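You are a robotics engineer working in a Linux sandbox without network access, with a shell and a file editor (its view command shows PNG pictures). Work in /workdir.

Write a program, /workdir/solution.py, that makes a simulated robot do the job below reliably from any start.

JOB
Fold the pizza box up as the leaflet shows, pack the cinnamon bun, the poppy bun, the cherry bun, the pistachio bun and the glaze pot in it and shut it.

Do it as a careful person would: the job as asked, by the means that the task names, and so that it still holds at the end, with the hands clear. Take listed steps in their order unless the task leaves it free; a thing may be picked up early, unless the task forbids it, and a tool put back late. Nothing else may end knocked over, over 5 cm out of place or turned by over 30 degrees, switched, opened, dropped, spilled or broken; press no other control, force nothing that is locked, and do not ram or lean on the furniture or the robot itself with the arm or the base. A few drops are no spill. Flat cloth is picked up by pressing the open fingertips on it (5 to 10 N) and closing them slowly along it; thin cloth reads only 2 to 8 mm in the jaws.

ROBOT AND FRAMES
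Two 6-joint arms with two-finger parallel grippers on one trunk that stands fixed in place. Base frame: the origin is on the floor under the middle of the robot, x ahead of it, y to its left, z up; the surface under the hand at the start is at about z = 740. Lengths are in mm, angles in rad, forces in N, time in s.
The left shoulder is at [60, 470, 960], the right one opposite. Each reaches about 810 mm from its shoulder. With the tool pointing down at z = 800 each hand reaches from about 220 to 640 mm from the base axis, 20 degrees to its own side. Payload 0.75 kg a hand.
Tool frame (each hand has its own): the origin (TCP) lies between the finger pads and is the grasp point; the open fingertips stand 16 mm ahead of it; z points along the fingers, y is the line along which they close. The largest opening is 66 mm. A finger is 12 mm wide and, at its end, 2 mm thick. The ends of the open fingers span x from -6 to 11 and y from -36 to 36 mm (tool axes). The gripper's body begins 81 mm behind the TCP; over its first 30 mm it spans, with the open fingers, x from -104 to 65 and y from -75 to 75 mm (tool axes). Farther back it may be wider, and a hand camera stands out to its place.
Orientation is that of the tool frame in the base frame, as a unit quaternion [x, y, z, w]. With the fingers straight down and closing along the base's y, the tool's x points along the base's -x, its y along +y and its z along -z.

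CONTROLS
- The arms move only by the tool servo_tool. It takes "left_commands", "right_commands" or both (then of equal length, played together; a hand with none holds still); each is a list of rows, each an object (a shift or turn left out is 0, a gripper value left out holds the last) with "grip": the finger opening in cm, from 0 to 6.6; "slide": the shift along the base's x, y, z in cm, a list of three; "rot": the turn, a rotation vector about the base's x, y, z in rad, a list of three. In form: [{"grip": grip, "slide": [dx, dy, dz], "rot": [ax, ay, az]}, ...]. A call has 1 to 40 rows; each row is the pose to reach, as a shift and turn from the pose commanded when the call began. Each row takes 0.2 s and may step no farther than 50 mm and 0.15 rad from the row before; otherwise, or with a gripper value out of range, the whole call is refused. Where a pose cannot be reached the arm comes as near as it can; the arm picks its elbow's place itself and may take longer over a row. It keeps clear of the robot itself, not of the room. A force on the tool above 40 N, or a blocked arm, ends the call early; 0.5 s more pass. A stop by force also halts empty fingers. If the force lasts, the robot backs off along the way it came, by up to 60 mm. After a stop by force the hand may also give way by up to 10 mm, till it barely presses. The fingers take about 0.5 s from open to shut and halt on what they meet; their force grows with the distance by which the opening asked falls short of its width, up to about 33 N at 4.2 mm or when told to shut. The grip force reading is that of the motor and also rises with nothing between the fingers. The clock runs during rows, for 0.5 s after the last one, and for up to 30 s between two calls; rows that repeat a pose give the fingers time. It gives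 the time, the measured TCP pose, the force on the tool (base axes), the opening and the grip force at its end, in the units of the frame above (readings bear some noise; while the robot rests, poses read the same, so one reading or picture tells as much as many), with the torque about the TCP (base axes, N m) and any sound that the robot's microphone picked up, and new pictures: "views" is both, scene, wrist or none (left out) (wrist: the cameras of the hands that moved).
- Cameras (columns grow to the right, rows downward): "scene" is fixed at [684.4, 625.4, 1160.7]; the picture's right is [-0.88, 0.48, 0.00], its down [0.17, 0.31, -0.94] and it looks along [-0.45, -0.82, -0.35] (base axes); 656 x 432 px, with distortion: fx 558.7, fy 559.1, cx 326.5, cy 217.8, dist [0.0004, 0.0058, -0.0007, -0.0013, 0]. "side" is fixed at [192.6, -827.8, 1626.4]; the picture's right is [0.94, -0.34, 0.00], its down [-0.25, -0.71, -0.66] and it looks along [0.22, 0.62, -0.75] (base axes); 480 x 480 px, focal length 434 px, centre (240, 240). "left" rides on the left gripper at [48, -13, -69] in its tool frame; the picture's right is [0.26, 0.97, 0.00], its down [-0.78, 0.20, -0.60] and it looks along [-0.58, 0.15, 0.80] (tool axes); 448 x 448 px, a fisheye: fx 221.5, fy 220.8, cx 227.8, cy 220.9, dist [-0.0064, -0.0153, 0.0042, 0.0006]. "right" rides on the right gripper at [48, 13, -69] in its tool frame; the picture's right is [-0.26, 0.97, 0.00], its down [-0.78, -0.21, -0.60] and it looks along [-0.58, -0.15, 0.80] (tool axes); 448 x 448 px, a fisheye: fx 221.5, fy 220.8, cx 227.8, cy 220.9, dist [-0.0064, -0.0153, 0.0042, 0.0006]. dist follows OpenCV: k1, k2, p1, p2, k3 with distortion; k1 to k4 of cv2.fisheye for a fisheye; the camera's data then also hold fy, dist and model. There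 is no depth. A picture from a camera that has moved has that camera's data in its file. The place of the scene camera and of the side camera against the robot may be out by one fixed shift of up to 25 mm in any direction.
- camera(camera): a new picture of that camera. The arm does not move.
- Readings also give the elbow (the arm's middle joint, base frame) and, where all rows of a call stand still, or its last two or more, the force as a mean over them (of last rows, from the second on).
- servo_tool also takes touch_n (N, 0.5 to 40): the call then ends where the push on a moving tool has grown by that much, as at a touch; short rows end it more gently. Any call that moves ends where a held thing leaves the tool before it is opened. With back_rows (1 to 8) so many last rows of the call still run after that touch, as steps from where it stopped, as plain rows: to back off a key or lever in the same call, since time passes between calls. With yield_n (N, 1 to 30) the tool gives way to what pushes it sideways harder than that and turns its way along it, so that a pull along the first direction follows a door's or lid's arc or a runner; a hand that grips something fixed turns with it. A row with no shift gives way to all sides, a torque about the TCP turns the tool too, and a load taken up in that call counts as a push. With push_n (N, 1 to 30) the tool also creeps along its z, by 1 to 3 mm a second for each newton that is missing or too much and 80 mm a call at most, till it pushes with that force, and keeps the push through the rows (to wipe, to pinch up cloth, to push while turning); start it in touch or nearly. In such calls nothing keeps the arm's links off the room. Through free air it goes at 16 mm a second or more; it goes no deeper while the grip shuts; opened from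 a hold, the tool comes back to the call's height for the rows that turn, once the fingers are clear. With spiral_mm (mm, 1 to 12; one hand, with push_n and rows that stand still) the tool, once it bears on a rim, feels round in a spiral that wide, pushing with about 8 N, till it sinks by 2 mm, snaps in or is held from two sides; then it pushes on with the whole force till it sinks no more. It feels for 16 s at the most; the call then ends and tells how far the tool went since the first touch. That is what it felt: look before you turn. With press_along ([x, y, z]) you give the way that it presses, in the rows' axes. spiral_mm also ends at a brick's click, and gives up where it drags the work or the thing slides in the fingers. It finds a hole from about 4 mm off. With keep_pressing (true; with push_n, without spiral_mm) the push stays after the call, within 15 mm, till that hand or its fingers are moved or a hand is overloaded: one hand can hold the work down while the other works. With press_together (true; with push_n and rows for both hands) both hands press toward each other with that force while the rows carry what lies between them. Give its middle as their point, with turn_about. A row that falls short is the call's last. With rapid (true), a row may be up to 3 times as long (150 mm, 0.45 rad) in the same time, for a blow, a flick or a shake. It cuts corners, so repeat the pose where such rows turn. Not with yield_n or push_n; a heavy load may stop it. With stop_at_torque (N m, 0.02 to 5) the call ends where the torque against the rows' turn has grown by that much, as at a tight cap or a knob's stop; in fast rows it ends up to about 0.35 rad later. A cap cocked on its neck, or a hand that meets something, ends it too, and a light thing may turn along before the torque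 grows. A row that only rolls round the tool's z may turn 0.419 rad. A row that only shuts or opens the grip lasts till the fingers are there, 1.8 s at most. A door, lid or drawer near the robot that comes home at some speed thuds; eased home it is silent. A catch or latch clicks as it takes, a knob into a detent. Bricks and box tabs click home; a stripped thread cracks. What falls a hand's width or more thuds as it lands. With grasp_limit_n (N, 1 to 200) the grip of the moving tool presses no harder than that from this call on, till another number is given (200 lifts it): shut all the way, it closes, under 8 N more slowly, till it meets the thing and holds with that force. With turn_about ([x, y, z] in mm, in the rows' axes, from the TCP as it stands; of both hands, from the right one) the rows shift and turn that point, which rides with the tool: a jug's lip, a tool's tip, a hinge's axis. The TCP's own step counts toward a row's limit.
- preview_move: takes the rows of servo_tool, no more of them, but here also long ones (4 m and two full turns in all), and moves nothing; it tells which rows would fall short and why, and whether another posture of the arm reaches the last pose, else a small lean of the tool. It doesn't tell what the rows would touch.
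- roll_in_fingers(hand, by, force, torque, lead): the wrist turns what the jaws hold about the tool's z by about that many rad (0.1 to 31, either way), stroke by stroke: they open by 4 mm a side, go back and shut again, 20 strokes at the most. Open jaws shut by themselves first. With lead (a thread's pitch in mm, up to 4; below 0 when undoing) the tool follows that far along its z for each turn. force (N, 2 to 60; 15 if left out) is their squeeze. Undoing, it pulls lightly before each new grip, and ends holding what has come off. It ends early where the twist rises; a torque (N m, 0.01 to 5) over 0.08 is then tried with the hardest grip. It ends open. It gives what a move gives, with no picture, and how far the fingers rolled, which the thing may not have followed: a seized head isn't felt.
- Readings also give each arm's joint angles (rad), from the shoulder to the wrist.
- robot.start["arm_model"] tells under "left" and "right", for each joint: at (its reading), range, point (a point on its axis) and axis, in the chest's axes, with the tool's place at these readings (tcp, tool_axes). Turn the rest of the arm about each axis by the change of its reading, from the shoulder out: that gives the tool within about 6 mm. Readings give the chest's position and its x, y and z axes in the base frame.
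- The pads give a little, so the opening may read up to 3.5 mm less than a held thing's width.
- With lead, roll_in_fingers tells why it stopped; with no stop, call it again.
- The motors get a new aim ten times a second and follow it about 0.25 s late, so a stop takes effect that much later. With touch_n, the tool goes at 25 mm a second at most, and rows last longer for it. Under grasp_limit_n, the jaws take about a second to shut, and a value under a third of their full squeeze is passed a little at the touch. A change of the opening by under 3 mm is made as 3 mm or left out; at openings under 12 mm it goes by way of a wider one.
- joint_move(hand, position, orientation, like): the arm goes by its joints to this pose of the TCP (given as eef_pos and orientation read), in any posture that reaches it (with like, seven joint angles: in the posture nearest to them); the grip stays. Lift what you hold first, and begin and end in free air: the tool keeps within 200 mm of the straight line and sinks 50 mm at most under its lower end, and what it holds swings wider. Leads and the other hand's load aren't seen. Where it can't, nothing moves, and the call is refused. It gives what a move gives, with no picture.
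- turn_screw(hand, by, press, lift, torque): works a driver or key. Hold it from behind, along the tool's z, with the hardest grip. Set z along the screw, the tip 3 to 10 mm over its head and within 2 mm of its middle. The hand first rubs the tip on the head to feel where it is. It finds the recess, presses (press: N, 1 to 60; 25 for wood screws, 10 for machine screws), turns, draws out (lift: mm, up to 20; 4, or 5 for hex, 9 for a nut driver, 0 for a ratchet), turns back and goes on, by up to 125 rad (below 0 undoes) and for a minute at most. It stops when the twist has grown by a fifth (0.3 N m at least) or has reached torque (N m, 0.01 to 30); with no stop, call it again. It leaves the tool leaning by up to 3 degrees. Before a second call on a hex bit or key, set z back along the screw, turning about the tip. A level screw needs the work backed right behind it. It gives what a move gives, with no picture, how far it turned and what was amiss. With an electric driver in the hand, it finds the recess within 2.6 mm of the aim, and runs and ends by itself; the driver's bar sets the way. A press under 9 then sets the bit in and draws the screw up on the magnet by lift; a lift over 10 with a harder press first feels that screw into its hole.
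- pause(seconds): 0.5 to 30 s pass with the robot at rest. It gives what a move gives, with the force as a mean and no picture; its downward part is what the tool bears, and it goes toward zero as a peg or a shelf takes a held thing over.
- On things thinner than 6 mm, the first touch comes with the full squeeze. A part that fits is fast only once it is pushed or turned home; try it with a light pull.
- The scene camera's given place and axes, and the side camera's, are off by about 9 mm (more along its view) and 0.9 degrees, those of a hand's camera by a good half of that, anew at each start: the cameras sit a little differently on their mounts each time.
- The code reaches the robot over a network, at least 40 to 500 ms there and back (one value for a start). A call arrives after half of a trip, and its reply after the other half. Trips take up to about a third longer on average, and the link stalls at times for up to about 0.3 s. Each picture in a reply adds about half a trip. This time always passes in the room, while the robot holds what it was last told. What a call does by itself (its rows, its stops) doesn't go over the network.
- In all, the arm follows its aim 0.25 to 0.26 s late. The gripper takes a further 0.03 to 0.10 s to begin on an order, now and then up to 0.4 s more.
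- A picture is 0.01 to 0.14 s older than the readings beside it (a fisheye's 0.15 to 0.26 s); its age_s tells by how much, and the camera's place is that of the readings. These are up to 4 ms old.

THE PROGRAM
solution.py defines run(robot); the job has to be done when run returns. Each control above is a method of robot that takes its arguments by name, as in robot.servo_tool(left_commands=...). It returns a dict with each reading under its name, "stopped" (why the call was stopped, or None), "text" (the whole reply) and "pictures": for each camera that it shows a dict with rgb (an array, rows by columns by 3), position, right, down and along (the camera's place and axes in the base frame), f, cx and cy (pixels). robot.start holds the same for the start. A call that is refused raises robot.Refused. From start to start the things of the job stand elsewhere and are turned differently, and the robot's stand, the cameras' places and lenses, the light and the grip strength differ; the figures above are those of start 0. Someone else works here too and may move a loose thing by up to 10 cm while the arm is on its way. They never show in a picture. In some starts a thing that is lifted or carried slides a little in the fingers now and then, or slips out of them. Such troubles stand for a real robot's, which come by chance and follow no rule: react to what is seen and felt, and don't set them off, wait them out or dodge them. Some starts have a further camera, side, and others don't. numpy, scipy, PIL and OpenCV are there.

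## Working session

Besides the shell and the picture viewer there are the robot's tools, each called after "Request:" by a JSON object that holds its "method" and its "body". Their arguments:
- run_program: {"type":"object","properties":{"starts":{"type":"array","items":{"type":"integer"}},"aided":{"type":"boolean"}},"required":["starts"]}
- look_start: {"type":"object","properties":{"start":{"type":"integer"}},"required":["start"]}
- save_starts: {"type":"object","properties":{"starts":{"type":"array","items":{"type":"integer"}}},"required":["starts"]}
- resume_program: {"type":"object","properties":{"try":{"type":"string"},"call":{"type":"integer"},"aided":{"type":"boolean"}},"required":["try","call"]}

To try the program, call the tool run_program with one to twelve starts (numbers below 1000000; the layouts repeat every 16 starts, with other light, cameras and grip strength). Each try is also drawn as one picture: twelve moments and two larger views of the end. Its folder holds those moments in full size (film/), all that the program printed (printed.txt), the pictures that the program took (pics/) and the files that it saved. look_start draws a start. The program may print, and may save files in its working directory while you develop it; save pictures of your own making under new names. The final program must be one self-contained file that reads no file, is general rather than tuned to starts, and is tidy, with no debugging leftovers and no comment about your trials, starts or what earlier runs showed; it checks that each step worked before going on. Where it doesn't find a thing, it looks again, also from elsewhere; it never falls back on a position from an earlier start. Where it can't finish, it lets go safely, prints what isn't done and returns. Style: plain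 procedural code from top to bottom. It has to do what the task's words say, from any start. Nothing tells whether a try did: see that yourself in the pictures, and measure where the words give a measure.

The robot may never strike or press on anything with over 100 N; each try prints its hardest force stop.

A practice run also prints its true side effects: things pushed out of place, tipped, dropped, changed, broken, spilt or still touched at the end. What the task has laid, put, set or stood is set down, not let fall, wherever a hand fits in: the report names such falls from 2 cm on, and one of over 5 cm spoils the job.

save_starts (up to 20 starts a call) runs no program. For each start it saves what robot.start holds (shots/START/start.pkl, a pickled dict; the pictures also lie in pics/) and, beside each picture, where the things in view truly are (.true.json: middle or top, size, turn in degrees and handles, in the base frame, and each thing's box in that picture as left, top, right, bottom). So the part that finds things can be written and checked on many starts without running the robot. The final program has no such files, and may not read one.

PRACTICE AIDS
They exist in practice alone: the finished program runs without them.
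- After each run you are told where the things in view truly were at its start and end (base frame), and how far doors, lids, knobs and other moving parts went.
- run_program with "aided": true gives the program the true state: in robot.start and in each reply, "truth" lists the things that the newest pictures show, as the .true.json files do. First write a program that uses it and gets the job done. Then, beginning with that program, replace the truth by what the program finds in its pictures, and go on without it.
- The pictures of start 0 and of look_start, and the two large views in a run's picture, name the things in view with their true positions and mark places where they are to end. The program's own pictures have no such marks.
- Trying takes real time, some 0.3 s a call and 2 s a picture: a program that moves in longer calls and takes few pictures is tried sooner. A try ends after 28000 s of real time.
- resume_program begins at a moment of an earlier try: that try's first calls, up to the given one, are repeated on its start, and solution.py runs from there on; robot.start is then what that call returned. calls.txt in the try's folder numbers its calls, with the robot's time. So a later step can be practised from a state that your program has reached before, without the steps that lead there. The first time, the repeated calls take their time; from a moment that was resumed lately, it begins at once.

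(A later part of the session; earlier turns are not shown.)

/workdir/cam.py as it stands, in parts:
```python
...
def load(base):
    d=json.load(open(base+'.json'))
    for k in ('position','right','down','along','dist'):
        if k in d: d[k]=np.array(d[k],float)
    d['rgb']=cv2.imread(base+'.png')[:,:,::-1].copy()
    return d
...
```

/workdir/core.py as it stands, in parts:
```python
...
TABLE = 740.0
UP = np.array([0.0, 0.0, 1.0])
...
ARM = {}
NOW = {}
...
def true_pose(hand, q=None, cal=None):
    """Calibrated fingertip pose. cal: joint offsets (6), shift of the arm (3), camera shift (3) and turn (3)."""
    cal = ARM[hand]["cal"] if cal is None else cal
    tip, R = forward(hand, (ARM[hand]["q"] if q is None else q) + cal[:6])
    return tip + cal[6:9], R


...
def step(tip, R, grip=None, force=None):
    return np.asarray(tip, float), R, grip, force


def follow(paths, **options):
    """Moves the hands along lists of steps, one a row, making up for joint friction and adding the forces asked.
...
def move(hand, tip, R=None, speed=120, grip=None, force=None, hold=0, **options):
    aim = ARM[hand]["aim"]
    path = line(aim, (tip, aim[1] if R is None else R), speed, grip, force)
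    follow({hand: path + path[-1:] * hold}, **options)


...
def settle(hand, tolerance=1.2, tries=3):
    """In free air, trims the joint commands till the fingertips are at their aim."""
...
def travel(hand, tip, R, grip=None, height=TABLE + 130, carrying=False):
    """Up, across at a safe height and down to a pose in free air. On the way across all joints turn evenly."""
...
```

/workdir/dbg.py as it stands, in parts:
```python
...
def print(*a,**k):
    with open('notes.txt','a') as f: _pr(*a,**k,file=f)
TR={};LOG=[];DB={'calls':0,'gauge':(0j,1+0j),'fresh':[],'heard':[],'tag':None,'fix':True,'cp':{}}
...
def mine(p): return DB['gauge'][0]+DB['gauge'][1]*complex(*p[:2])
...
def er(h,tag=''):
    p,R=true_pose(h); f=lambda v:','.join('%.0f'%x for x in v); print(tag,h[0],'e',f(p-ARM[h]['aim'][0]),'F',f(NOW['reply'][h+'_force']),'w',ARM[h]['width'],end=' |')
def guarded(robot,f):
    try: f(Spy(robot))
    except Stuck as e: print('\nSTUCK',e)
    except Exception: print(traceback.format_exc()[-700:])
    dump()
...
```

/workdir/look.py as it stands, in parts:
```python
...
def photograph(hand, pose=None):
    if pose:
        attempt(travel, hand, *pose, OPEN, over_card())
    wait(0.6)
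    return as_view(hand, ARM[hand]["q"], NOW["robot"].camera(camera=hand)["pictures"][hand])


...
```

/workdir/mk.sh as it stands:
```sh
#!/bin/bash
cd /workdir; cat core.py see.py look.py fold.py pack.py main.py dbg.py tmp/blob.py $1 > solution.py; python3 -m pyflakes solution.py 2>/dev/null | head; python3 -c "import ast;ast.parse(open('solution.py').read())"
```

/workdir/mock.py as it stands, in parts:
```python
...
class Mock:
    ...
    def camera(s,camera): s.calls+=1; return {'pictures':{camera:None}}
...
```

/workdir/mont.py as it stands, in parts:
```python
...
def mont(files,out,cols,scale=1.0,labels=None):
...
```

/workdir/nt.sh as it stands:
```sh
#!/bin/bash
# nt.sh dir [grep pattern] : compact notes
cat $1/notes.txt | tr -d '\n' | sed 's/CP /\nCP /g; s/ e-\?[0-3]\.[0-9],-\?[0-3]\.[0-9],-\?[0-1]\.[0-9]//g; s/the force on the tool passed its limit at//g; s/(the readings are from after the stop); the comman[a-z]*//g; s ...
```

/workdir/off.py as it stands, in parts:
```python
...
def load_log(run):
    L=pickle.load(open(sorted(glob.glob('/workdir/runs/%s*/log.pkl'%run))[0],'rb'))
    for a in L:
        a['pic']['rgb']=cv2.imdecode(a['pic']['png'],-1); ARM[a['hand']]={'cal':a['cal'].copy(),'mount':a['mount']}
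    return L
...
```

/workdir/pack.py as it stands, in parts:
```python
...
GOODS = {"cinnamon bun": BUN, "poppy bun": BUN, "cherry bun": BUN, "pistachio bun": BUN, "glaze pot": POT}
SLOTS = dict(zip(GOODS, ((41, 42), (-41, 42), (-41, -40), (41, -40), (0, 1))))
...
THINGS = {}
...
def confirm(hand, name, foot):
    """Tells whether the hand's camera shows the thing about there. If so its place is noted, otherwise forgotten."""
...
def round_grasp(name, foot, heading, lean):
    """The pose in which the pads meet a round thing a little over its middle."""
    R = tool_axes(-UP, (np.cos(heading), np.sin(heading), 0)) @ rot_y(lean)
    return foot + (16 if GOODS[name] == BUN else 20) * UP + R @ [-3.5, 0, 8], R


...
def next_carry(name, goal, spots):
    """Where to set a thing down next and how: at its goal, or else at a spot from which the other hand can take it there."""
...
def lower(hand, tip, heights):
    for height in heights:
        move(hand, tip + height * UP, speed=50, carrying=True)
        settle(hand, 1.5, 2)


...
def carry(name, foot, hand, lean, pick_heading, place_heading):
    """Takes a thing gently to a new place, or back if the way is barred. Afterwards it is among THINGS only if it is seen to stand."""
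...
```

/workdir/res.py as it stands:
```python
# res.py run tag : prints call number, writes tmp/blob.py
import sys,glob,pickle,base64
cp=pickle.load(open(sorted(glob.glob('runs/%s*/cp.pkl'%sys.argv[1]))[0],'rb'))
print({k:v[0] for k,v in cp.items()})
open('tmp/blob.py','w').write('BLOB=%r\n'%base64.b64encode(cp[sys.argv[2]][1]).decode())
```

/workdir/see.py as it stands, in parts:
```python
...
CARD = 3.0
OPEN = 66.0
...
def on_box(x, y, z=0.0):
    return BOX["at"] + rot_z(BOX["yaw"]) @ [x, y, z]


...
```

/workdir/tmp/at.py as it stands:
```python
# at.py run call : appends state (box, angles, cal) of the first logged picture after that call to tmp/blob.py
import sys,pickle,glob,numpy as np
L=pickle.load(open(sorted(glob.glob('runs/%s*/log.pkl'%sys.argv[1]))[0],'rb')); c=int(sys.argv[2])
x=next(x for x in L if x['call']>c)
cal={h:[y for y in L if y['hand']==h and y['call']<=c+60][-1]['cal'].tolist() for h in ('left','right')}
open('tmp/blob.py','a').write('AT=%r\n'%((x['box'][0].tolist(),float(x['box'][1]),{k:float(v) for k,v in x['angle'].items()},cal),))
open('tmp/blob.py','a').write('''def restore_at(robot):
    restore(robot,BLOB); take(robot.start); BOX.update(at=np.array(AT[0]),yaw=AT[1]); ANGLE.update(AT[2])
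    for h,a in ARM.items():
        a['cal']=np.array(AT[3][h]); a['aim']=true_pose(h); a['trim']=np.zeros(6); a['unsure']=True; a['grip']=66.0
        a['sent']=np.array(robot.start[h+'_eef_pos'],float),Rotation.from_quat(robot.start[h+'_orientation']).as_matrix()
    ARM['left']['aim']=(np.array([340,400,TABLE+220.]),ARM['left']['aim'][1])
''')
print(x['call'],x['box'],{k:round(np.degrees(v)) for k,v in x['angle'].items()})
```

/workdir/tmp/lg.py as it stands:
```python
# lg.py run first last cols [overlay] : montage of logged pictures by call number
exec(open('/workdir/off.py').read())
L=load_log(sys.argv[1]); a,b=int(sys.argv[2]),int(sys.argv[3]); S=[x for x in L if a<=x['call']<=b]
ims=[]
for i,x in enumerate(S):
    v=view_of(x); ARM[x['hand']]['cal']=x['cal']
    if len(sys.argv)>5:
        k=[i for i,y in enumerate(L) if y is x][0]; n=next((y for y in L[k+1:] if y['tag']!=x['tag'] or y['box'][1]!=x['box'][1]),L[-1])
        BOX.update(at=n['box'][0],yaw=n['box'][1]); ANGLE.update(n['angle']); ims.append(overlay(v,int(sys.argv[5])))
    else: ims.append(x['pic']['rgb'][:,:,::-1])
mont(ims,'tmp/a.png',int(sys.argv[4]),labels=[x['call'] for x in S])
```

```bash
cd /workdir && ./nt.sh runs/080_start123 | sed -n 1,12p | cut -c1-1200; echo; ./nt.sh runs/078_start112 | grep -o "CP raise_sides.*" | cut -c1-900;  ./nt.sh runs/078_start112 | grep -o "|lw 3.*" | cut -c1-700; ./nt.sh runs/080_start132 | cut -c1-1500
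```

```text
CAL gauge [ 6.7 -2.3] -0.4 
CP raise_sides call 58 t=134 box 366,-157 y193 |rs -0(0) [room 10,-0.11>-7 to 396,-138 y193] | [room -1,0.12] g1.0 c-1 t-15=16 |rs 16(16) [room -7,0.10>-4 to 390,-162 y192] | [room -7,0.11] c1 t-4=63 |rs 33(33) [room -20,0.11>-0 to 390,-144 y192] | [room -9,0.12>2 to 384,-150 y192] | [room -3,0.10>0 to 384,-144 y193] | r7.7=65 |rs 34(33) [room -23,0.12>1 to 384,-144 y192] | [room -5,0.12>0 to 384,-144 y193] | [room -3,0.12] r7.5=66 |rs 34(33) [room -21,0.11>1 to 384,-144 y192] | [room -5,0.12>0 to 384,-144 y193] | [room -2,0.12] r6.4=70 |rs 35(35) [room -21,0.11>-1 to 390,-144 y192] | [room -7,0.12>0 to 384,-144 y193] | [room -3,0.12] r5.9=71 |rs 37(36) [room -21,0.11>1 to 384,-144 y192] | [room -4,0.12] r4.5=75 |rs 40(39) [room -23,0.10>-1 to 390,-144 y192] | [room -8,0.11>0 to 384,-144 y193] | [room -3,0.12] r3.8=78 o=139 |rs 83(82) |ls 0(1) [room -2,0.10>42 to 378,-192 y180] | g-0.3 g0.6 c-1 t-15=12 |ls 12(12) c0 t-6=62 |ls 33(33) r3.0=84 o=141 |ls 84(83) 
CP turn_ears_in call 418 t=876 box 353,-194 y181 |rfe 9(-1) [room 59,-0.08>55 to 372,-192 y180] | e146/82 |rfe 87(86) rs 80(81) |lfe -2(-1) e141/84 |lfe 83(83) ls 83(82) |lbe -2(-1) e144/84 |lbe 83(85) ls 83(82) |rbe -3(-1) e144/82 |rbe 83(85) rs 79(81) 
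CP roll_front call 530 t=1091 box 366,-187 y181 |wt 2(-0) [room 33,-0.21>45 to 354,-252 y180] | g-0.2 g1.5 c-0 t0=28/14 |wt 10(10) c-2 t-0=55/13 |wt 28(29) c1 t-17=103/10 |wt 59(60) 
CP roll call 595 t=1255 box 352,-265 y179 [room -68,-1.00>48 to 348,-132 y180] | CAL | w2.1-0/59/1 64/41/-4 34/58/0 F-3:46/58/0 F5:66/58/0 F7:87/54/0 F-6:88/53/0 F6:88/57/1 F5:90/58/4 F8:91/59/14 F12:91/57/34 F2:87/83/48 F3:88/94/55 ~ F-6:90/96/63 w21.3 g16:89/96/64 w21.3 g16:89/96/64 w20.8 g19:89/94/67 w20.5 g19:89/93/68 w20.4 g18:89/92/69 w20.2 g18:89/92/70 S w20.5 z18.8 F16 89/91/71 [] w18.6 g10:89/88/76 w17.2 g20:89/85/81 w17.0 g20:89/84/82 w16.8 g19:89/83/83 w16.6 g19:89/83/84 w16.5 g19:89/82/84 S w16.6 z21.3 F20 89/82/85 [] w17.7 g6:89/84/81 w16.5 g20:89/82/84 w15.9 g19:89/80/87 w15.5 g20:89/80/88 w15.3 g19:89/79/89 w15.1 g20:89/78/90 S w14.6 z22.5 F26 89/77/93 [] |fw 52(52) wt 93(58) iw 115(54) f83/7 CAL | F5:59/56/52 F5:73/53/50 F6:88/49/48 F-7:91/49/48 F5:83/50/48 F4:88/50/48 F3:87/50/49 F5:89/46/67 F7:90/44/83 F14:91/47/95 ~ F-6:89/78/84 w17.9 g9:89/80/87 w15.6 g11:89/76/94 w13.0 g12:89/72/102 w11.6 g20:90/70/105 w8.6 g15:90/72/108 S w9.0 z17.0 F12 90/80/100 ['click, click'] |fw 92(90) 
CP raise_lid_flaps call 812 t=1715 box 349,-142 y179 |f 1(0) g0.3 c-1 t-14=15 |f 15(15) c-1 t-5=67 |f 36(36) r2.1=89 o=143 |f 85(84) |rw 2(0) [room -26,-0.39>42 to 432,-84 y174] | g0.9 c0 t-15=18 |rw 19(18) c-4 t-2=66 |rw 19(35) f10/7 e90.2,115.4,147.9 |rw 19(34) f9/7 e5.9,-102.6,118.6 |rw 19(32) f21/7 e-282.1,-195.1,-110.4 Stopped, as the box is not to be seen. Not done: folding the lid's wings and flap, packing the buns and the pot, shutting the box.

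CP raise_sides call 56 t=138 box 430,-172 y186 |rs -0(0) [room -8,0.14>42 to 396,-240 y186] | g0.0 g0.5 c-1 t-13=0 |rs 0(0) g0.5 c-1 t-14=7 |rs 7(7) c-1 t-17=15 |rs 16(15) c1 t-4=62 |rs 36(34) r5.7=71 |rs 38(37) [room -12,0.12>45 to 408,-240 y183] | r6.1=70 |rs 39(38) r4.3=76 |rs 41(40) [room -12,0.13>43 to 408,-240 y184] | r4.3=76 |rs 42(41) r3.4=80 o=139 |rs 83(82) |ls 1(1) g0.9 c-7 t-16=7 |ls 7(7) c-1 t-8=55 |ls 30(29) r2.3=88 o=141 |ls 85(83) f87/7 
|lw 3(1) [room -4,0.22>40 to 408,-324 y180] | g0.1 g0.9 c-0 t-14=0 |lw 0(0) g1.2 c-1 t-14=0 |lw 2(0) g-0.1 g0.8 c-2 t-15=0 |lw 1(0) g1.0 c-2 t-15=0 |lw 1(0) g1.0 c-2 t-15=0 |lw 1(0) g0.5 c-2 t-15=0 |lw 2(0) g1.2 c-9 t-13=0 |lw 1(0) g0.6 c-10 t-13=3 |lw 4(3) g1.1 c-7 t-8=42 |lw 20(20) c-1 t-2=70 |lw 38(38) r2.2=89 o=145 |lw 86(86) [room 45,-1.00>4 to 300,-90 y180] | f95/2 [room 7,0.16>4 to 300,-90 y180] 
CAL gauge [-6.3  4.8] 0.5 
CP raise_sides call 56 t=143 box 483,-113 y185 |rs 0(0) [room -7,-0.10>40 to 438,-216 y185] | g0.8 c-7 t-7=35 |rs 17(15) SHORT ['stopped in row 9 (right hand):  40 N '] |rs 16(15) [room 17,0.10>41 to 438,-240 y187] | [room 39,0.11] c-8 t-2=63 |rs 35(34) r2.9=81 o=140 |rs 84(82) |ls -0(1) [room 12,0.02>41 to 426,-228 y180] | g1.4 c-6 t-15=14 |ls 14(14) c-1 t-5=63 |ls 33(32) r2.0=90 o=142 |ls 83(83) 
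CP turn_ears_in call 227 t=536 box 393,-229 y179 |rfe -2(-1) e144/84 |rfe 87(85) rs 82(82) |lfe -2(-1) e142/84 |lfe 86(84) ls 83(82) |lbe -2(-1) e143/85 |lbe 83(84) ls 83(83) |rbe 2(-1) e144/83 |rbe 83(85) rs 83(81) 
CP roll_front call 326 t=743 box 394,-231 y179 |wt 2(0) [room 49,-0.01>40 to 360,-258 y180] | g0.2 c-0 t0=27/14 |wt 11(10) c-1 t-3=52/11 |wt 26(26) c-2 t2=75/12 |wt 42(43) r2.0=81/10 o=95/9 |wt 56(56) 
CP roll call 416 t=966 box 355,-284 y178 [room -87,-1.00>40 to 360,-126 y180] | CAL | w2.0-0/56/0 69/35/-4 37/50/0 F-2:48/50/0 F4:67/50/0 F6:90/50/0 F-7:92/50/0 F5:92/55/2 F5:92/58/6 F10:91/57/20 F12:91/56/37 F12:91/48/63 F5:89/92/57 F1:89/97/63 w20.6 g18:89/91/71 w19.1 g26:89/86/78 w18.8 g25:89/86/79 w18.6 g26:89/85/80 w18.6 g24:89/85/81 w18.3 g23:89/84/82 S w18.3 z16.9 F19 89/83/84 [] w16.5 g3:89/74/97 w14.8 g10:89/73/100 w11.3 g9:90/70/107 w8.7 g9:90/72/108 S w9.0 z6.9 F18 90/80/100 ['click, click'] |fw 91(90) 
CP raise_lid_flaps call 529 t=1193 box 360,-128 y179 |f 1(0) g0.3 c-1 t-15=18 |f 18(18) c-3 t-0=78 |f 43(43) r2.0=89 o=142 |f 85(84) |rw 3(0) [room -26,-0.23>55 to 444,-60 y180] | g0.6 c-5 t-7=36 |rw 19(17) c-7 t2=74 |rw 42(41) [room 21,0.03>57 to 444,-72 y180] | r2.0=89 o=145 |rw 87(86) |lw 3(1) g1.4 c-6 t-8=36 |lw 17(16) c-1 t-4=69 |lw 37(36) r2.0=89 o=147 |lw 88(87) |f 84(84) [room 61,0.12>6 to 330,0 y180] | f88/5 [room 7,0.12] 
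CP pack call 740 t=1700 box 332,0 y179  [cin l 0.112 l0.15] . w46.1 g0.6 .  [pop l 0.111 l-0.30] . w46.1 g0.5 .  [che l 0.113 l0.15] . w46.1 g0.3 (0.06 6.4,-4.2)pop:5,81,-0!NAME | f90/2 {0.74 }pis:3,1,0  [che l 0.113 l0.15] . w46.1 g0.5 (0.04 6.0,-6.5)pop:4,78,0!NAME | f94/2 {0.76 }pis:3,1,-0  [che l 0.113 l0.15] . w46.1 g0.4 (0.04 3.3,-6.5)pop:2,77,0!NAME | f98/2 {0.76 }pis:3,1,0  [che l 0.113 l0.15] . w46.1 g0.2 .  [pis l 0.116 l0.15] . w46.1 g0.9 .  [gla l 0.114 l-0.15] . w41.5 g7.5 . | f100/2 <0.77>cin:0,-1,-0 <0.68>pop:-0,1,-0 <0.69>che:2,0,0 <0.76>pis:1,1,-0 <0.96>gla:1,-0,0 
CP close_box call 1168 t=2459 box 331,-3 y179 | f95/2 lift:0/9/84/86/82 |bw 22(0) l -0(-2) f105/2 118:0/28/84/85/84 L2 L2 L2:0/46/84/85/85 L2 L2 L4:0/63/89/87/87 L3 L3 L3:0/82/104/88/88 out:0/83/95/88/88 press:0/92/89/88/88 off:0/92/89/88/88 sight [  5.   6.   9.   6. -22.] |l 85(92) 
CP end call 1225 t=2597 box 334,0 y180 
```

```bash
cd /workdir && cat nt.sh; sed -n '/CP pack/,/CP close/p' runs/080_start132/notes.txt | cut -c1-400; python3 - <<'E'
import pickle
L=pickle.load(open('runs/080_start132/log.pkl','rb'))
for x in L:
    if 820<x['call']<1100: print(x['call'],x['hand'][0],x['truth'].get('cherry bun',{}).get('centre'),'cherry bun' in x['fresh'],end=' | ')
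E
```

```text
#!/bin/bash
# nt.sh dir [grep pattern] : compact notes
cat $1/notes.txt | tr -d '\n' | sed 's/CP /\nCP /g; s/ e-\?[0-3]\.[0-9],-\?[0-3]\.[0-9],-\?[0-1]\.[0-9]//g; s/the force on the tool passed its limit at//g; s/(the readings are from after the stop); the comman[a-z]*//g; s/ out of reach, approached as far as the arm can: row [0-9]* (row [0-9]*: the arm would//g' | sed "s/ f[0-9]*\/1 / /g; s/\([0-9][0-9] \)\{10,\}\[[^]]*\] cal\( \[[^]]*\]\)\{3\}/CAL/g; s/{0\.[6-9][0-9] }[a-z]*:-\?[0-2],-\?[0-2],-\?[0-2] //g; s/(0\.[6-9][0-9] [^)]*)[a-z]*:-\?[0-3],-\?[0-3],-\?[0-2] /. /g" | grep -E "${2:-.}"
CP pack call 740 t=1700 box 332,0 y179 {0.78 }cin:1,1,0 {0.74 }pis:2,1,0 {0.71 }pop:1,-1,-0 {0.75 }che:-0,0,0 {0.93 }gla:1,1,0 
 [cin l 0.112 l0.15] (0.89 0.9,-0.8)cin:2,0,0 w46.1 g0.6 (0.85 -2.2,0.1)cin:0,1,-0 
 [pop l 0.111 l-0.30] (0.63 -0.9,0.9)pop:-0,0,-0 w46.1 g0.5 (0.75 1.8,-0.9)pop:-1,3,0 
 [che l 0.113 l0.15] (0.79 2.4,0.7)che:2,1,0 w46.1 g0.3 (0.06 6.4,-4.2)pop:5,81,-0!NAME 
| f90/2 {0.74 }cin:2,-0,-0 {0.69 }pop:-0,2,0 {0.76 }che:-1,0,0 {0.74 }pis:3,1,0 {0.95 }gla:1,1,0 
 [che l 0.113 l0.15] (0.86 2.4,-0.1)che:2,-0,0 w46.1 g0.5 (0.04 6.0,-6.5)pop:4,78,0!NAME 
| f94/2 {0.73 }cin:2,-0,0 {0.67 }pop:-1,2,0 {0.74 }che:0,0,0 {0.76 }pis:3,1,-0 {0.94 }gla:0,1,0 
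 [che l 0.113 l0.15] (0.84 1.4,-0.3)che:1,0,0 w46.1 g0.4 (0.04 3.3,-6.5)pop:2,77,0!NAME 
| f98/2 {0.76 }cin:2,-0,-0 {0.73 }che:-0,0,0 {0.68 }pop:-1,2,0 {0.76 }pis:3,1,0 {0.93 }gla:1,1,-0 
 [che l 0.113 l0.15] (0.83 1.6,-0.5)che:2,-0,0 w46.1 g0.2 (0.81 0.5,-1.8)che:0,-1,0 
 [pis l 0.116 l0.15] (0.86 -0.2,-0.5)pis:3,0,0 w46.1 g0.9 (0.82 -0.5,1.6)pis:2,-1,0 
 [gla l 0.114 l-0.15] (0.96 -1.3,-0.0)gla:-1,1,-0 w41.5 g7.5 (0.98 -0.1,-2.3)gla:1,0,0 
| f100/2 <0.77>cin:0,-1,-0 <0.68>pop:-0,1,-0 <0.69>che:2,0,0 <0.76>pis:1,1,-0 <0.96>gla:1,-0,0 
CP close_box call 1168 t=2459 box 331,-3 y179 
838 l [477.0, 157.0, 762.0] True | 844 l [477.0, 157.0, 762.0] True | 865 l [507.0, 142.0, 762.0] True | 869 r [507.0, 142.0, 762.0] True | 872 r [507.0, 142.0, 762.0] True | 876 l [507.0, 142.0, 762.0] True | 880 r [507.0, 142.0, 762.0] True | 883 r [507.0, 142.0, 762.0] True | 886 r [507.0, 142.0, 762.0] True | 889 r [507.0, 142.0, 762.0] True | 893 l [507.0, 142.0, 762.0] True | 896 l [507.0, 142.0, 762.0] True | 900 r [507.0, 142.0, 762.0] True | 904 l [507.0, 142.0, 762.0] True | 907 l [507.0, 142.0, 762.0] True | 910 l [507.0, 142.0, 762.0] True | 913 l [507.0, 142.0, 762.0] True | 916 l [507.0, 142.0, 762.0] True | 919 l [507.0, 142.0, 762.0] True | 925 l [507.0, 142.0, 762.0] True | 946 l [507.0, 140.0, 762.0] True | 950 r [507.0, 140.0, 762.0] True | 953 r [507.0, 140.0, 762.0] True | 957 l [507.0, 140.0, 762.0] True | 961 r [507.0, 140.0, 762.0] True | 964 r [507.0, 140.0, 762.0] True | 967 r [507.0, 140.0, 762.0] True | 970 r [507.0, 140.0, 762.0] True | 974 l [507.0, 140.0, 762.0] True | 977 l [507.0, 140.0, 762.0] True | 981 r [507.0, 140.0, 762.0] True | 985 l [507.0, 140.0, 762.0] True | 988 l [507.0, 140.0, 762.0] True | 991 l [507.0, 140.0, 762.0] True | 994 l [507.0, 140.0, 762.0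] True | 997 l [507.0, 140.0, 762.0] True | 1000 l [507.0, 140.0, 762.0] True | 1006 l [507.0, 140.0, 762.0] True | 1029 l [507.0, 137.0, 762.0] True | 1033 r [507.0, 137.0, 762.0] True | 1036 r [507.0, 137.0, 762.0] True | 1040 l [507.0, 137.0, 762.0] True | 1044 r [507.0, 137.0, 762.0] True | 1047 r [507.0, 137.0, 762.0] True | 1051 l [507.0, 137.0, 762.0] True | 1054 l [507.0, 137.0, 762.0] True | 1058 r [507.0, 137.0, 762.0] True | 1061 r [507.0, 137.0, 762.0] True | 1064 r [507.0, 137.0, 762.0] True | 1068 l [507.0, 137.0, 762.0] True | 1071 l [507.0, 137.0, 762.0] True | 1074 l [507.0, 137.0, 762.0] True | 1077 l [507.0, 137.0, 762.0] True | 1080 l [507.0, 137.0, 762.0] True | 1083 l [507.0, 137.0, 762.0] True | 1086 l [507.0, 137.0, 762.0] True | 
```

```bash
cd /workdir && python3 - <<'E'
exec(open('/workdir/off.py').read())
L=load_log('080_start132'); S=[x for x in L if x['call'] in (844,865,925,946,1006,1086)]
mont([x['pic']['rgb'][:,:,::-1] for x in S],'tmp/a.png',3,labels=[x['call'] for x in S])
for x in S:
    ARM['left']['cal']=x['cal']; print(x['call'],true_pose('left',x['q'])[0].round(1),x['cal'].round(3))
E
sed -n 844,866p runs/080_start132/calls.txt | tr '\n' ';'; ls runs/080_start132; cat runs/080_start132/printed.txt | head
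```

```text
844 [470.8 161.2 803.9] [-0.   0.  -0.   0.   0.   0.  -3.   3.5 -1.7 -1.1 -2.1  2.3 -0.   0.  -0. ]
865 [373.6  37.8 820.7] [-0.   0.  -0.   0.   0.   0.  -3.   3.5 -1.7 -1.1 -2.1  2.3 -0.   0.  -0. ]
925 [498.5 145.2 802.5] [-0.   0.  -0.   0.   0.   0.  -3.   3.5 -1.7 -1.1 -2.1  2.3 -0.   0.  -0. ]
946 [373.1  36.3 818.7] [-0.   0.  -0.   0.   0.   0.  -3.   3.5 -1.7 -1.1 -2.1  2.3 -0.   0.  -0. ]
1006 [500.8 144.8 802.6] [-0.   0.  -0.   0.   0.   0.  -3.   3.5 -1.7 -1.1 -2.1  2.3 -0.   0.  -0. ]
1086 [499.7 141.4 802.7] [-0.   0.  -0.   0.   0.   0.  -3.   3.5 -1.7 -1.1 -2.1  2.3 -0.   0.  -0. ]
844 1876.2 s camera;845 1877.7 s servo_tool;846 1878.7 s servo_tool;847 1879.8 s servo_tool;848 1880.9 s servo_tool;849 1882.0 s servo_tool;850 1883.1 s servo_tool;851 1885.8 s servo_tool;852 1892.0 s servo_tool;853 1893.2 s servo_tool;854 1894.3 s servo_tool;855 1895.4 s servo_tool;856 1896.9 s servo_tool;857 1898.0 s servo_tool;858 1899.1 s servo_tool;859 1900.2 s servo_tool;860 1901.4 s servo_tool;861 1903.1 s servo_tool;862 1904.6 s servo_tool;863 1905.9 s servo_tool;864 1907.2 s pause;865 1907.3 s camera;866 1914.0 s servo_tool;calls.txt
cp.pkl
film
film.png
log.pkl
notes.txt
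pics
printed.txt
solution.py
```

View /workdir/tmp/a.png

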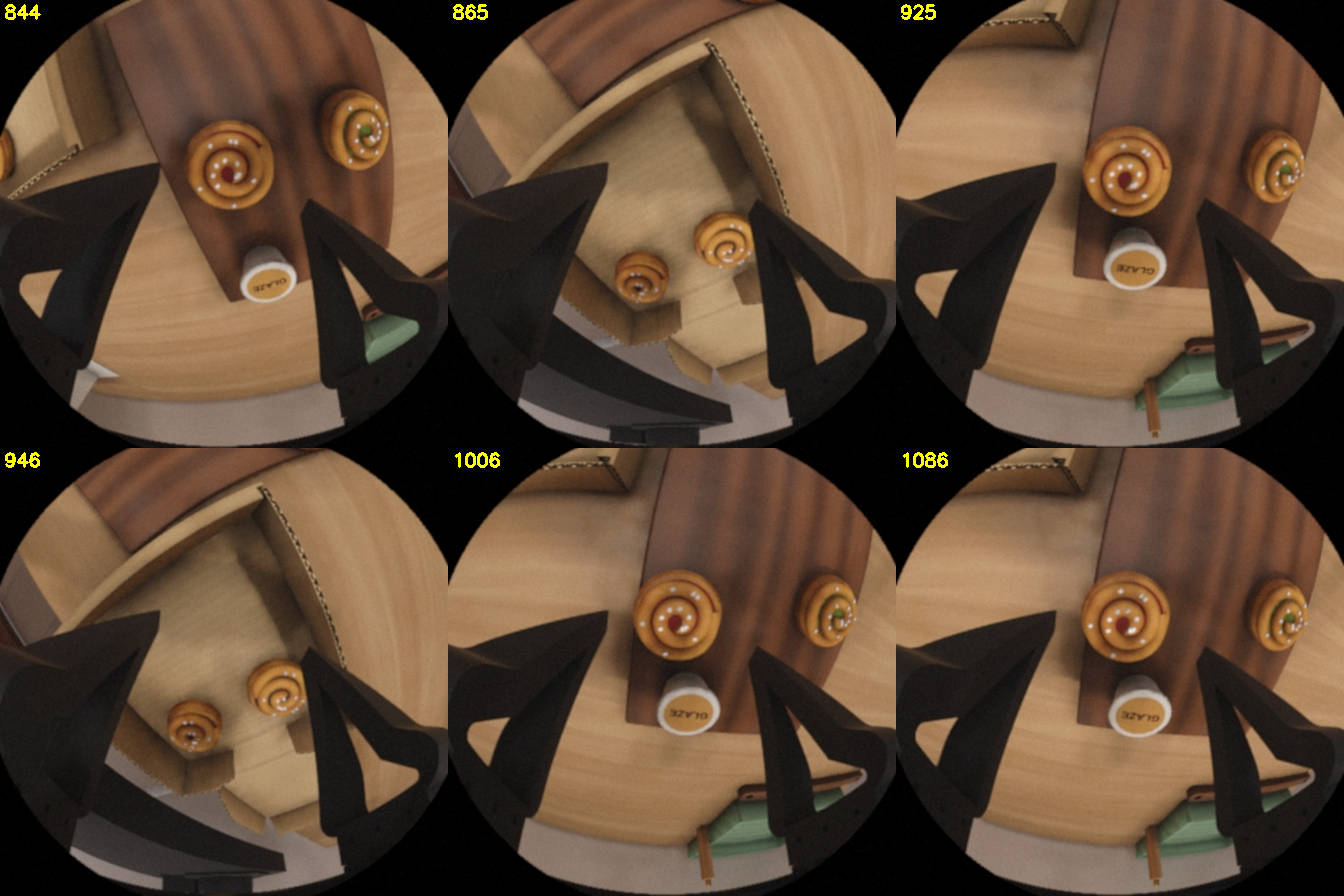

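```bash
cd /workdir && python3 res.py 080_start132 pack && python3 tmp/at.py 080_start132 925 && cat > tmp/e.py <<'E'
DB['fix']=False
def go(robot):
    restore_at(robot); hand='left'; name='cherry bun'
    ARM['left']['aim']=true_pose('left'); ARM['right']['aim']=(np.array([340,-480,TABLE+220.]),ARM['right']['aim'][1])
    tip0,R=true_pose(hand); heading=np.arctan2(R[1,1],R[0,1])
    c=mine(TR[name]['centre']); THINGS[name]=np.array([c.real,c.imag,TABLE+10])
    for grip,dz in ((46,0),(46,0),(46,-3),(43,0)):
        tip,R=round_grasp(name,THINGS[name],heading,0.15)
        travel(hand,tip+45*UP,R,OPEN,TABLE+95); settle(hand)
        confirm(hand,name,THINGS[name])
        tip=round_grasp(name,THINGS[name],heading,0.15)[0]+dz*UP
        lower(hand,tip,(20,0)); er(hand,'low'); photograph(hand)
        follow({hand:[step(tip,R,grip)]*9},grasp_limit_n=200); er(hand,'shut'); print('g',NOW['reply']['left_gripper_force'],end=' '); photograph(hand); print(TR[name]['centre'],end=' ')
        move(hand,tip+12*UP,speed=75); photograph(hand); print(TR[name]['centre'],end=' '); er(hand,'up')
        move(hand,tip,speed=30); move(hand,tip,grip=OPEN,hold=3); move(hand,tip+45*UP); print()
    move(hand,tip+[-70,0,45],grip=0); move(hand,tip+[-70,0,0],speed=40); settle(hand)
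    move(hand,tip+[-70,0,-8],speed=20,force=-8*UP,hold=3); p,R=true_pose(hand); print('board',(p+R@[3.5-5*np.tanh(12*R[2,0]),0,0])[2]); er(hand)
    move(hand,tip+[-70,0,45])
def run(robot): guarded(robot,go)
E
./mk.sh tmp/e.py
```

```text
{'raise_sides': 56, 'turn_ears_in': 227, 'roll_front': 326, 'roll': 416, 'raise_lid_flaps': 529, 'pack': 740, 'close_box': 1168, 'end': 1225}
946 (array([331.48299308,  -1.58624963, 740.        ]), np.float64(3.125921993227761)) {'floor': 0, 'front wall': 98, 'wall top': 89, 'inner wall': 95, 'back wall': 0, 'lid': 0, 'flap': 85, 'right side': 89, 'right front ear': 92, 'right back ear': 82, 'right wing': 86, 'left side': 88, 'left front ear': 92, 'left back ear': 82, 'left wing': 85}
```

Request:
{"method": "resume_program", "body": {"try": "080_start132", "call": 925, "aided": true}}

```text
start 132: the program ran to its end; ended at 2131 s after 89 calls; force stops 1, the hardest at 40 N; side effects: none; picture: runs/083_start132/film.png
truly, at the start (base frame, mm): pizza box middle [489.0, -118.0, 741.0], turned -175.0 degrees; cinnamon bun middle [387.0, 153.0, 762.0]; pizza box inside top [489.0, -120.0, 743.0], turned -175.0 degrees; poppy bun middle [383.0, 243.0, 762.0]; cherry bun middle [477.0, 157.0, 762.0]; pistachio bun middle [472.0, 247.0, 762.0]; glaze pot middle [567.0, 161.0, 764.0], turned -87.0 degrees; dark serving board middle [474.0, 202.0, 745.0], turned -87.0 degrees; pizza box inner wall middle [475.0, 64.0, 741.0], turned to 0.0 degrees (shut 90.0, open 0.0); pizza box wall top middle [477.0, 35.0, 741.0], turned to -0.0 degrees (shut 90.0, open 0.0); pizza box right side middle [372.0, -127.0, 741.0], turned to 0.0 degrees (shut 90.0, open 0.0); pizza box right front ear middle [362.0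, -5.0, 741.0], turned to -0.0 degrees (shut 90.0, open 0.0); pizza box front wall middle [479.0, 5.0, 741.0], turned to -0.0 degrees (shut 90.0, open 0.0); pizza box right back ear middle [381.0, -249.0, 741.0], turned to 0.0 degrees (shut 90.0, open 0.0); pizza box left front ear middle [597.0, 14.0, 741.0], turned to -0.0 degrees (shut 90.0, open 0.0); pizza box back wall middle [499.0, -241.0, 741.0], turned to -0.0 degrees (shut 90.0, open 0.0)
truly, at the end (base frame, mm): pizza box middle [339.0, -4.0, 741.0], turned 179.0 degrees; cinnamon bun middle [295.0, -45.0, 755.0]; pizza box inside top [339.0, -5.0, 743.0], turned 179.0 degrees; poppy bun middle [382.0, -50.0, 755.0]; cherry bun middle [502.0, 151.0, 762.0]; pistachio bun middle [472.0, 247.0, 762.0]; glaze pot middle [567.0, 161.0, 764.0], turned -87.0 degrees; pizza box left front ear middle [404.0, 88.0, 769.0], turned to 89.6 degrees (shut 90.0, open 0.0); dark serving board middle [475.0, 202.0, 745.0], turned -87.0 degrees; pizza box wall top middle [341.0, 90.0, 795.0], turned to 79.7 degrees (shut 90.0, open 0.0); pizza box front wall middle [341.0, 93.0, 768.0], turned to 89.6 degrees (shut 90.0, open 0.0); pizza box inner wall middle [341.0, 86.0, 770.0], turned to 99.4 degrees (shut 90.0, open 0.0); pizza box left side middle [431.0, -6.0, 768.0], turned to 88.7 degrees (shut 90.0, open 0.0); pizza box right front ear middle [278.0, 91.0, 769.0], turned to 89.6 degrees (shut 90.0, open 0.0); pizza box right side middle [247.0, -2.0, 768.0], turned to 88.7 degrees (shut 90.0, open 0.0); pizza box lid flap middle [331.0, -339.0, 763.0], turned to 83.7 degrees (shut 90.0, open 0.0)
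truly, parts that move: pizza box inner wall turns from 90 (shut) to 0 (open) degrees: 0 at the start, -3.9 to 108.4 on the way, 99.4 at the end; pizza box wall top turns from 90 (shut) to 0 (open) degrees: -0 at the start, -0 to 96.6 on the way, 79.7 at the end; pizza box right side turns from 90 (shut) to 0 (open) degrees: 0 at the start, 0 to 140.1 on the way, 88.7 at the end; pizza box right front ear turns from 90 (shut) to 0 (open) degrees: -0 at the start, -8.3 to 143.9 on the way, 89.6 at the end; pizza box front wall turns from 90 (shut) to 0 (open) degrees: -0 at the start, -0.2 to 92.3 on the way, 89.6 at the end; pizza box right back ear turns from 90 (shut) to 0 (open) degrees: 0 at the start, -8.6 to 144.3 on the way, 83.7 at the end; pizza box left front ear turns from 90 (shut) to 0 (open) degrees: -0 at the start, -11.3 to 141.8 on the way, 89.6 at the end; pizza box back wall turns from 90 (shut) to 0 (open) degrees: -0 at the start, -1.3 to 0.5 on the way, 0 at the end
```

```bash
cd /workdir && cat runs/083_start132/notes.txt; python3 tmp/lg.py 083_start132 0 200 4
```

```text
(0.88 0.9,0.8)che:1,1,0 low l e 1,1,-1 F 3,-2,4 w 66.1 |shut l e 0,1,-3 F 3,-3,3 w 46.1 |g 0.7 [507.0, 144.0, 762.0] [508.0, 143.0, 776.0] up l e 2,1,1 F 3,-2,-6 w 46.1 |
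(0.87 -0.7,2.2)che:1,1,-0 low l e 1,-0,-1 F 16,-10,-4 w 66.1 |shut l e 1,-1,1 F 14,-10,-4 w 46.1 |g 0.2 [506.0, 144.0, 762.0] [507.0, 143.0, 774.0] up l e 1,-2,2 F 1,0,-6 w 46.1 |
(0.85 -0.7,0.8)che:1,1,-0 low l e -1,-0,1 F 0,-0,4 w 66.1 |shut l e -0,-1,-2 F 4,-3,2 w 46.1 |g 0.7 [505.0, 146.0, 762.0] [506.0, 145.0, 776.0] up l e 2,-0,2 F 7,-5,-5 w 46.1 |
(0.85 -2.3,2.7)che:2,2,0 low l e -0,0,-1 F 5,-4,-6 w 66.1 |shut l e 1,1,-0 F 13,-10,-4 w 43.2 |g 1.7 [503.0, 149.0, 762.0] [504.0, 148.0, 775.0] up l e 2,1,2 F 12,-9,-5 w 43.2 |
board 748.5174911665437
 l e -3,2,-1 F -4,5,12 w 0.0 |
```

View /workdir/tmp/a.png

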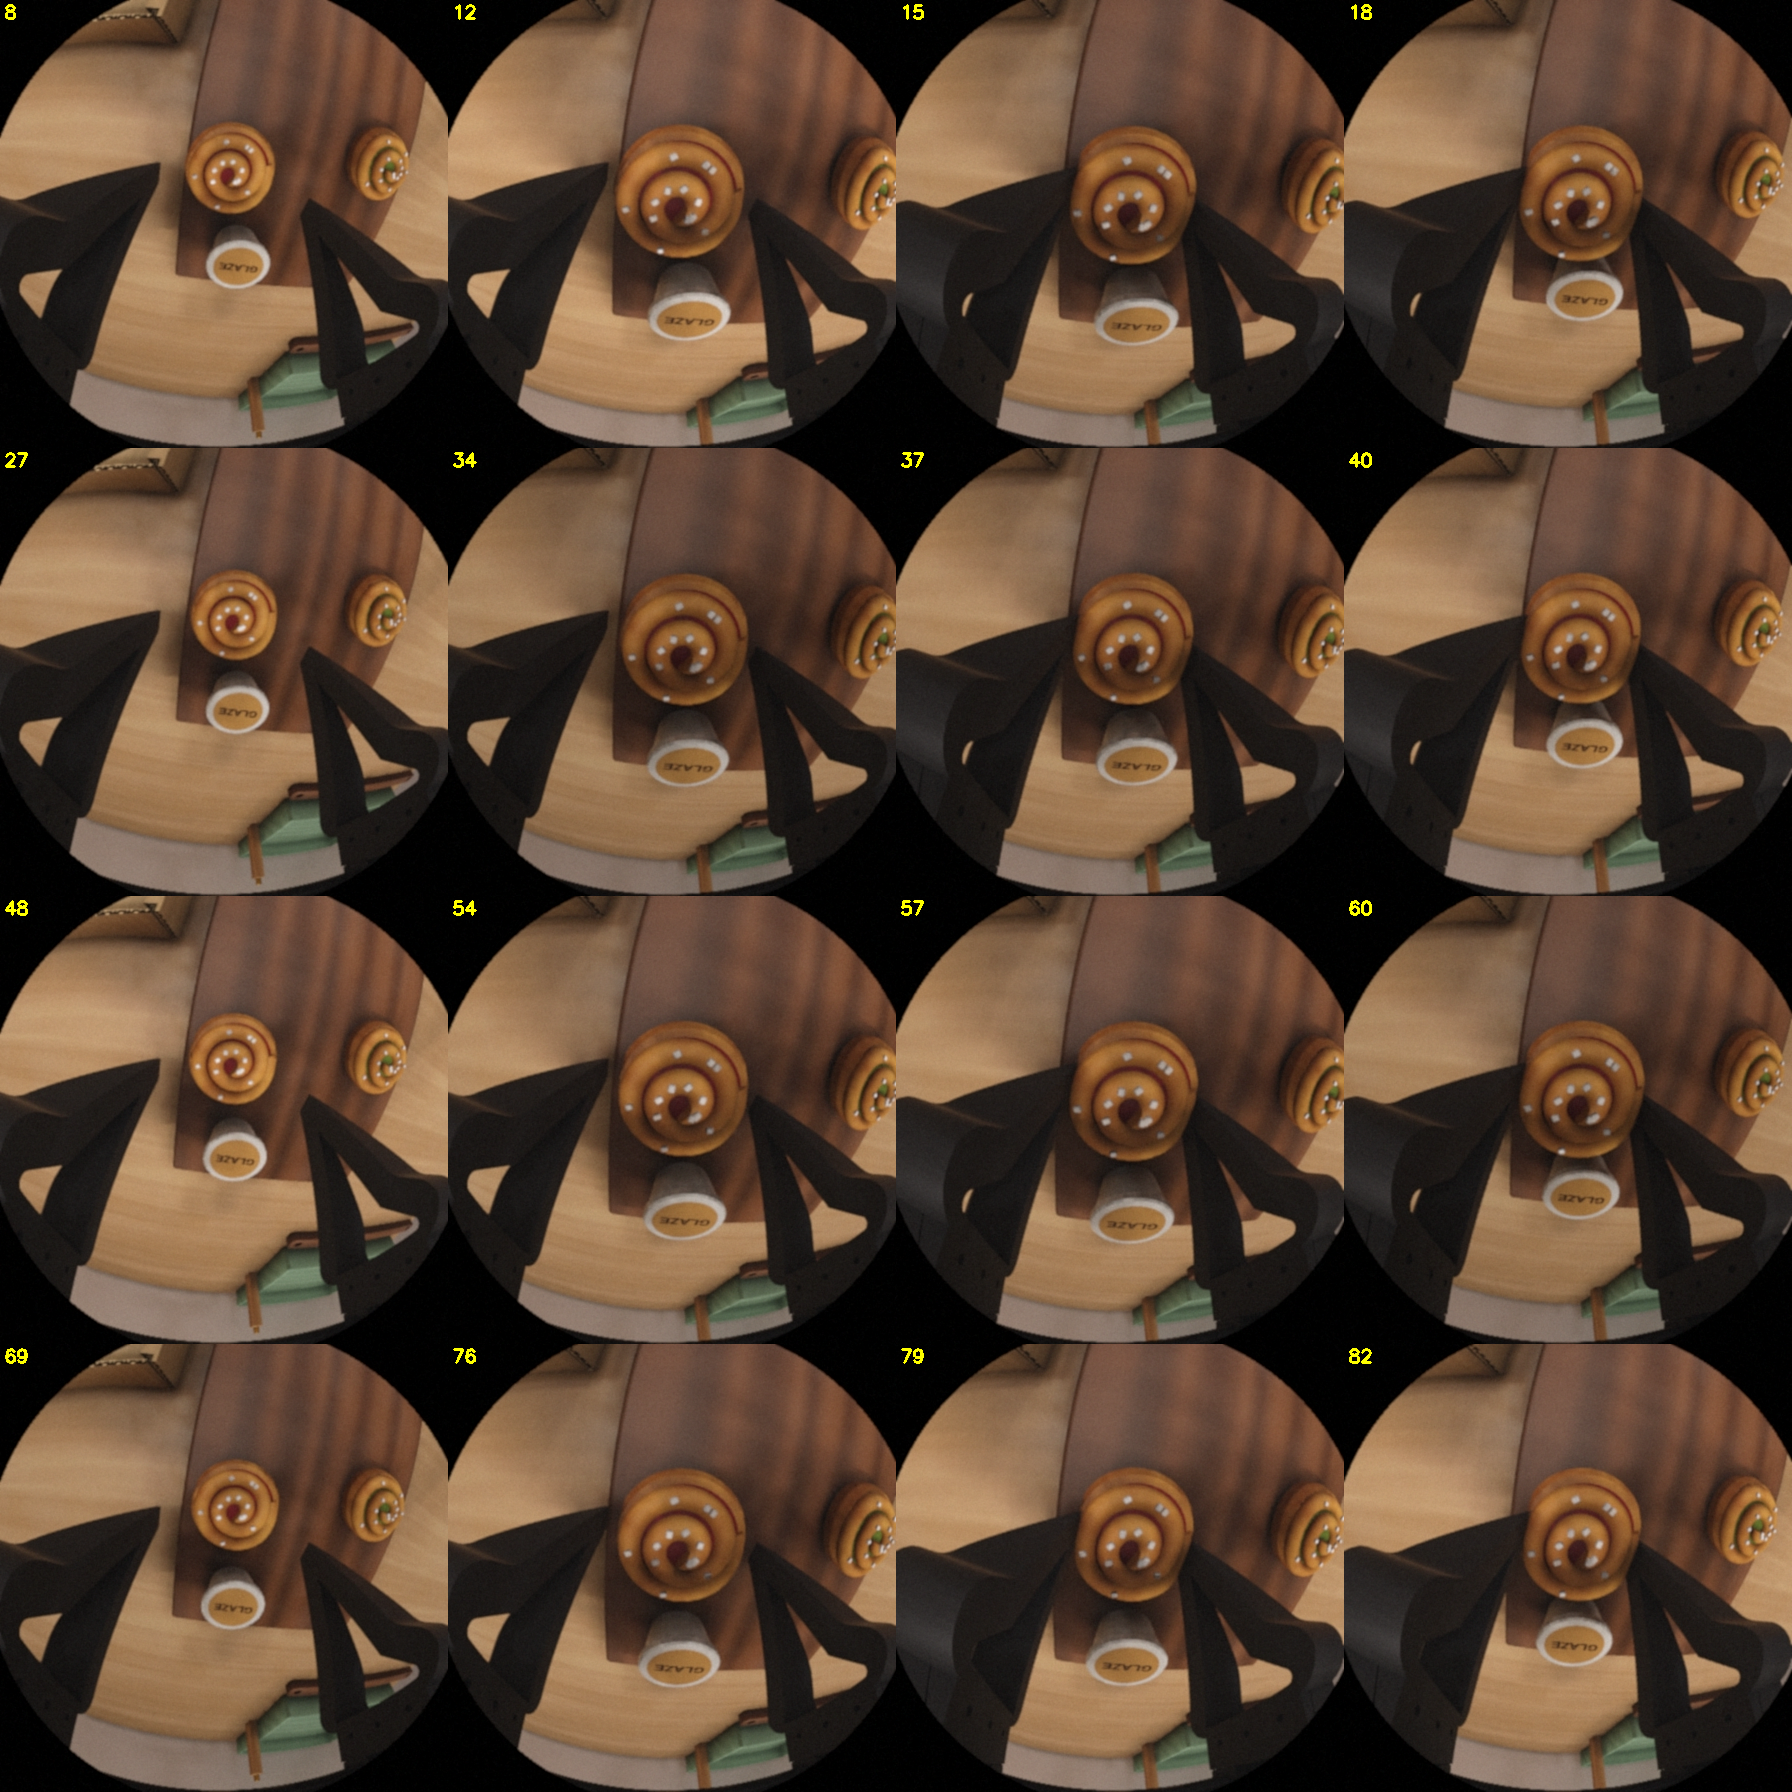

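```bash
cd /workdir && cat > tmp/e.py <<'E'
DB['fix']=False
_send=send
def go(robot):
    global send
    restore_at(robot); hand='left'; name='cherry bun'
    ARM['left']['aim']=true_pose('left'); ARM['right']['aim']=(np.array([340,-480,TABLE+220.]),ARM['right']['aim'][1])
    for n in GOODS:
        c=mine(TR[n]['centre']) if n in TR else None
        if c: THINGS[n]=np.array([c.real,c.imag,TR[n]['centre'][2]-(14 if 'pot' in n else 12)])
    THINGS.setdefault('cinnamon bun',on_box(41,42,3)); THINGS.setdefault('poppy bun',on_box(-41,42,3))
    way=next_carry(name,on_box(*SLOTS[name],CARD),[]); print(way)
    def send(commands,carrying=False,**o):
        c=commands.get('left',[])
        if carrying and len(c)>12 and ARM['left']['width']<50:
            for i in range(0,len(c),4):
                _send({'left':c[i:i+4]},carrying,**o); robot.camera(camera='left'); print(DB['calls'],true_pose('left')[0].round(),TR[name]['centre'],ARM['left']['width'])
        else: _send(commands,carrying,**o)
    carry(name,*way)
def run(robot): guarded(robot,go)
E
./mk.sh tmp/e.py
```

```text
(no output)
```

Request:
{"method": "resume_program", "body": {"try": "080_start132", "call": 925, "aided": true}}

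```text
start 132: the program ran to its end; ended at 2072 s after 39 calls; force stops 0; side effects: none; picture: runs/084_start132/film.png
truly, at the start (base frame, mm): pizza box middle [489.0, -118.0, 741.0], turned -175.0 degrees; cinnamon bun middle [387.0, 153.0, 762.0]; pizza box inside top [489.0, -120.0, 743.0], turned -175.0 degrees; poppy bun middle [383.0, 243.0, 762.0]; cherry bun middle [477.0, 157.0, 762.0]; pistachio bun middle [472.0, 247.0, 762.0]; glaze pot middle [567.0, 161.0, 764.0], turned -87.0 degrees; dark serving board middle [474.0, 202.0, 745.0], turned -87.0 degrees; pizza box inner wall middle [475.0, 64.0, 741.0], turned to 0.0 degrees (shut 90.0, open 0.0); pizza box wall top middle [477.0, 35.0, 741.0], turned to -0.0 degrees (shut 90.0, open 0.0); pizza box right side middle [372.0, -127.0, 741.0], turned to 0.0 degrees (shut 90.0, open 0.0); pizza box right front ear middle [362.0, -5.0, 741.0], turned to -0.0 degrees (shut 90.0, open 0.0); pizza box front wall middle [479.0, 5.0, 741.0], turned to -0.0 degrees (shut 90.0, open 0.0); pizza box right back ear middle [381.0, -249.0, 741.0], turned to 0.0 degrees (shut 90.0, open 0.0); pizza box left front ear middle [597.0, 14.0, 741.0], turned to -0.0 degrees (shut 90.0, open 0.0); pizza box back wall middle [499.0, -241.0, 741.0], turned to -0.0 degrees (shut 90.0, open 0.0)
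truly, at the end (base frame, mm): pizza box middle [339.0, -4.0, 741.0], turned 179.0 degrees; cinnamon bun middle [295.0, -45.0, 755.0]; pizza box inside top [339.0, -5.0, 743.0], turned 179.0 degrees; poppy bun middle [382.0, -50.0, 755.0]; cherry bun middle [381.0, 31.0, 755.0]; pistachio bun middle [472.0, 247.0, 762.0]; glaze pot middle [567.0, 161.0, 764.0], turned -87.0 degrees; pizza box wall top middle [341.0, 90.0, 795.0], turned to 79.7 degrees (shut 90.0, open 0.0); pizza box left side middle [431.0, -6.0, 768.0], turned to 88.7 degrees (shut 90.0, open 0.0); pizza box inner wall middle [341.0, 86.0, 770.0], turned to 99.4 degrees (shut 90.0, open 0.0); pizza box front wall middle [341.0, 93.0, 768.0], turned to 89.6 degrees (shut 90.0, open 0.0); pizza box left back ear middle [399.0, -102.0, 769.0], turned to 82.7 degrees (shut 90.0, open 0.0); pizza box right side middle [247.0, -2.0, 768.0], turned to 88.7 degrees (shut 90.0, open 0.0); pizza box right back ear middle [274.0, -99.0, 769.0], turned to 83.7 degrees (shut 90.0, open 0.0); pizza box back wall middle [336.0, -127.0, 741.0], turned to 0.0 degrees (shut 90.0, open 0.0); dark serving board middle [474.0, 202.0, 745.0], turned -87.0 degrees
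truly, parts that move: pizza box inner wall turns from 90 (shut) to 0 (open) degrees: 0 at the start, 0 to 99.4 on the way, 99.4 at the end; pizza box wall top turns from 90 (shut) to 0 (open) degrees: -0 at the start, -0 to 79.7 on the way, 79.7 at the end; pizza box right side turns from 90 (shut) to 0 (open) degrees: 0 at the start, 0 to 88.7 on the way, 88.7 at the end; pizza box right front ear turns from 90 (shut) to 0 (open) degrees: -0 at the start, -0 to -0 on the way, -0 at the end; pizza box front wall turns from 90 (shut) to 0 (open) degrees: -0 at the start, -0 to 89.6 on the way, 89.6 at the end; pizza box right back ear turns from 90 (shut) to 0 (open) degrees: 0 at the start, 0 to 83.7 on the way, 83.7 at the end; pizza box left front ear turns from 90 (shut) to 0 (open) degrees: -0 at the start, -0 to 89.6 on the way, 89.6 at the end; pizza box back wall turns from 90 (shut) to 0 (open) degrees: -0 at the start, -0 to -0 on the way, 0 at the end
```

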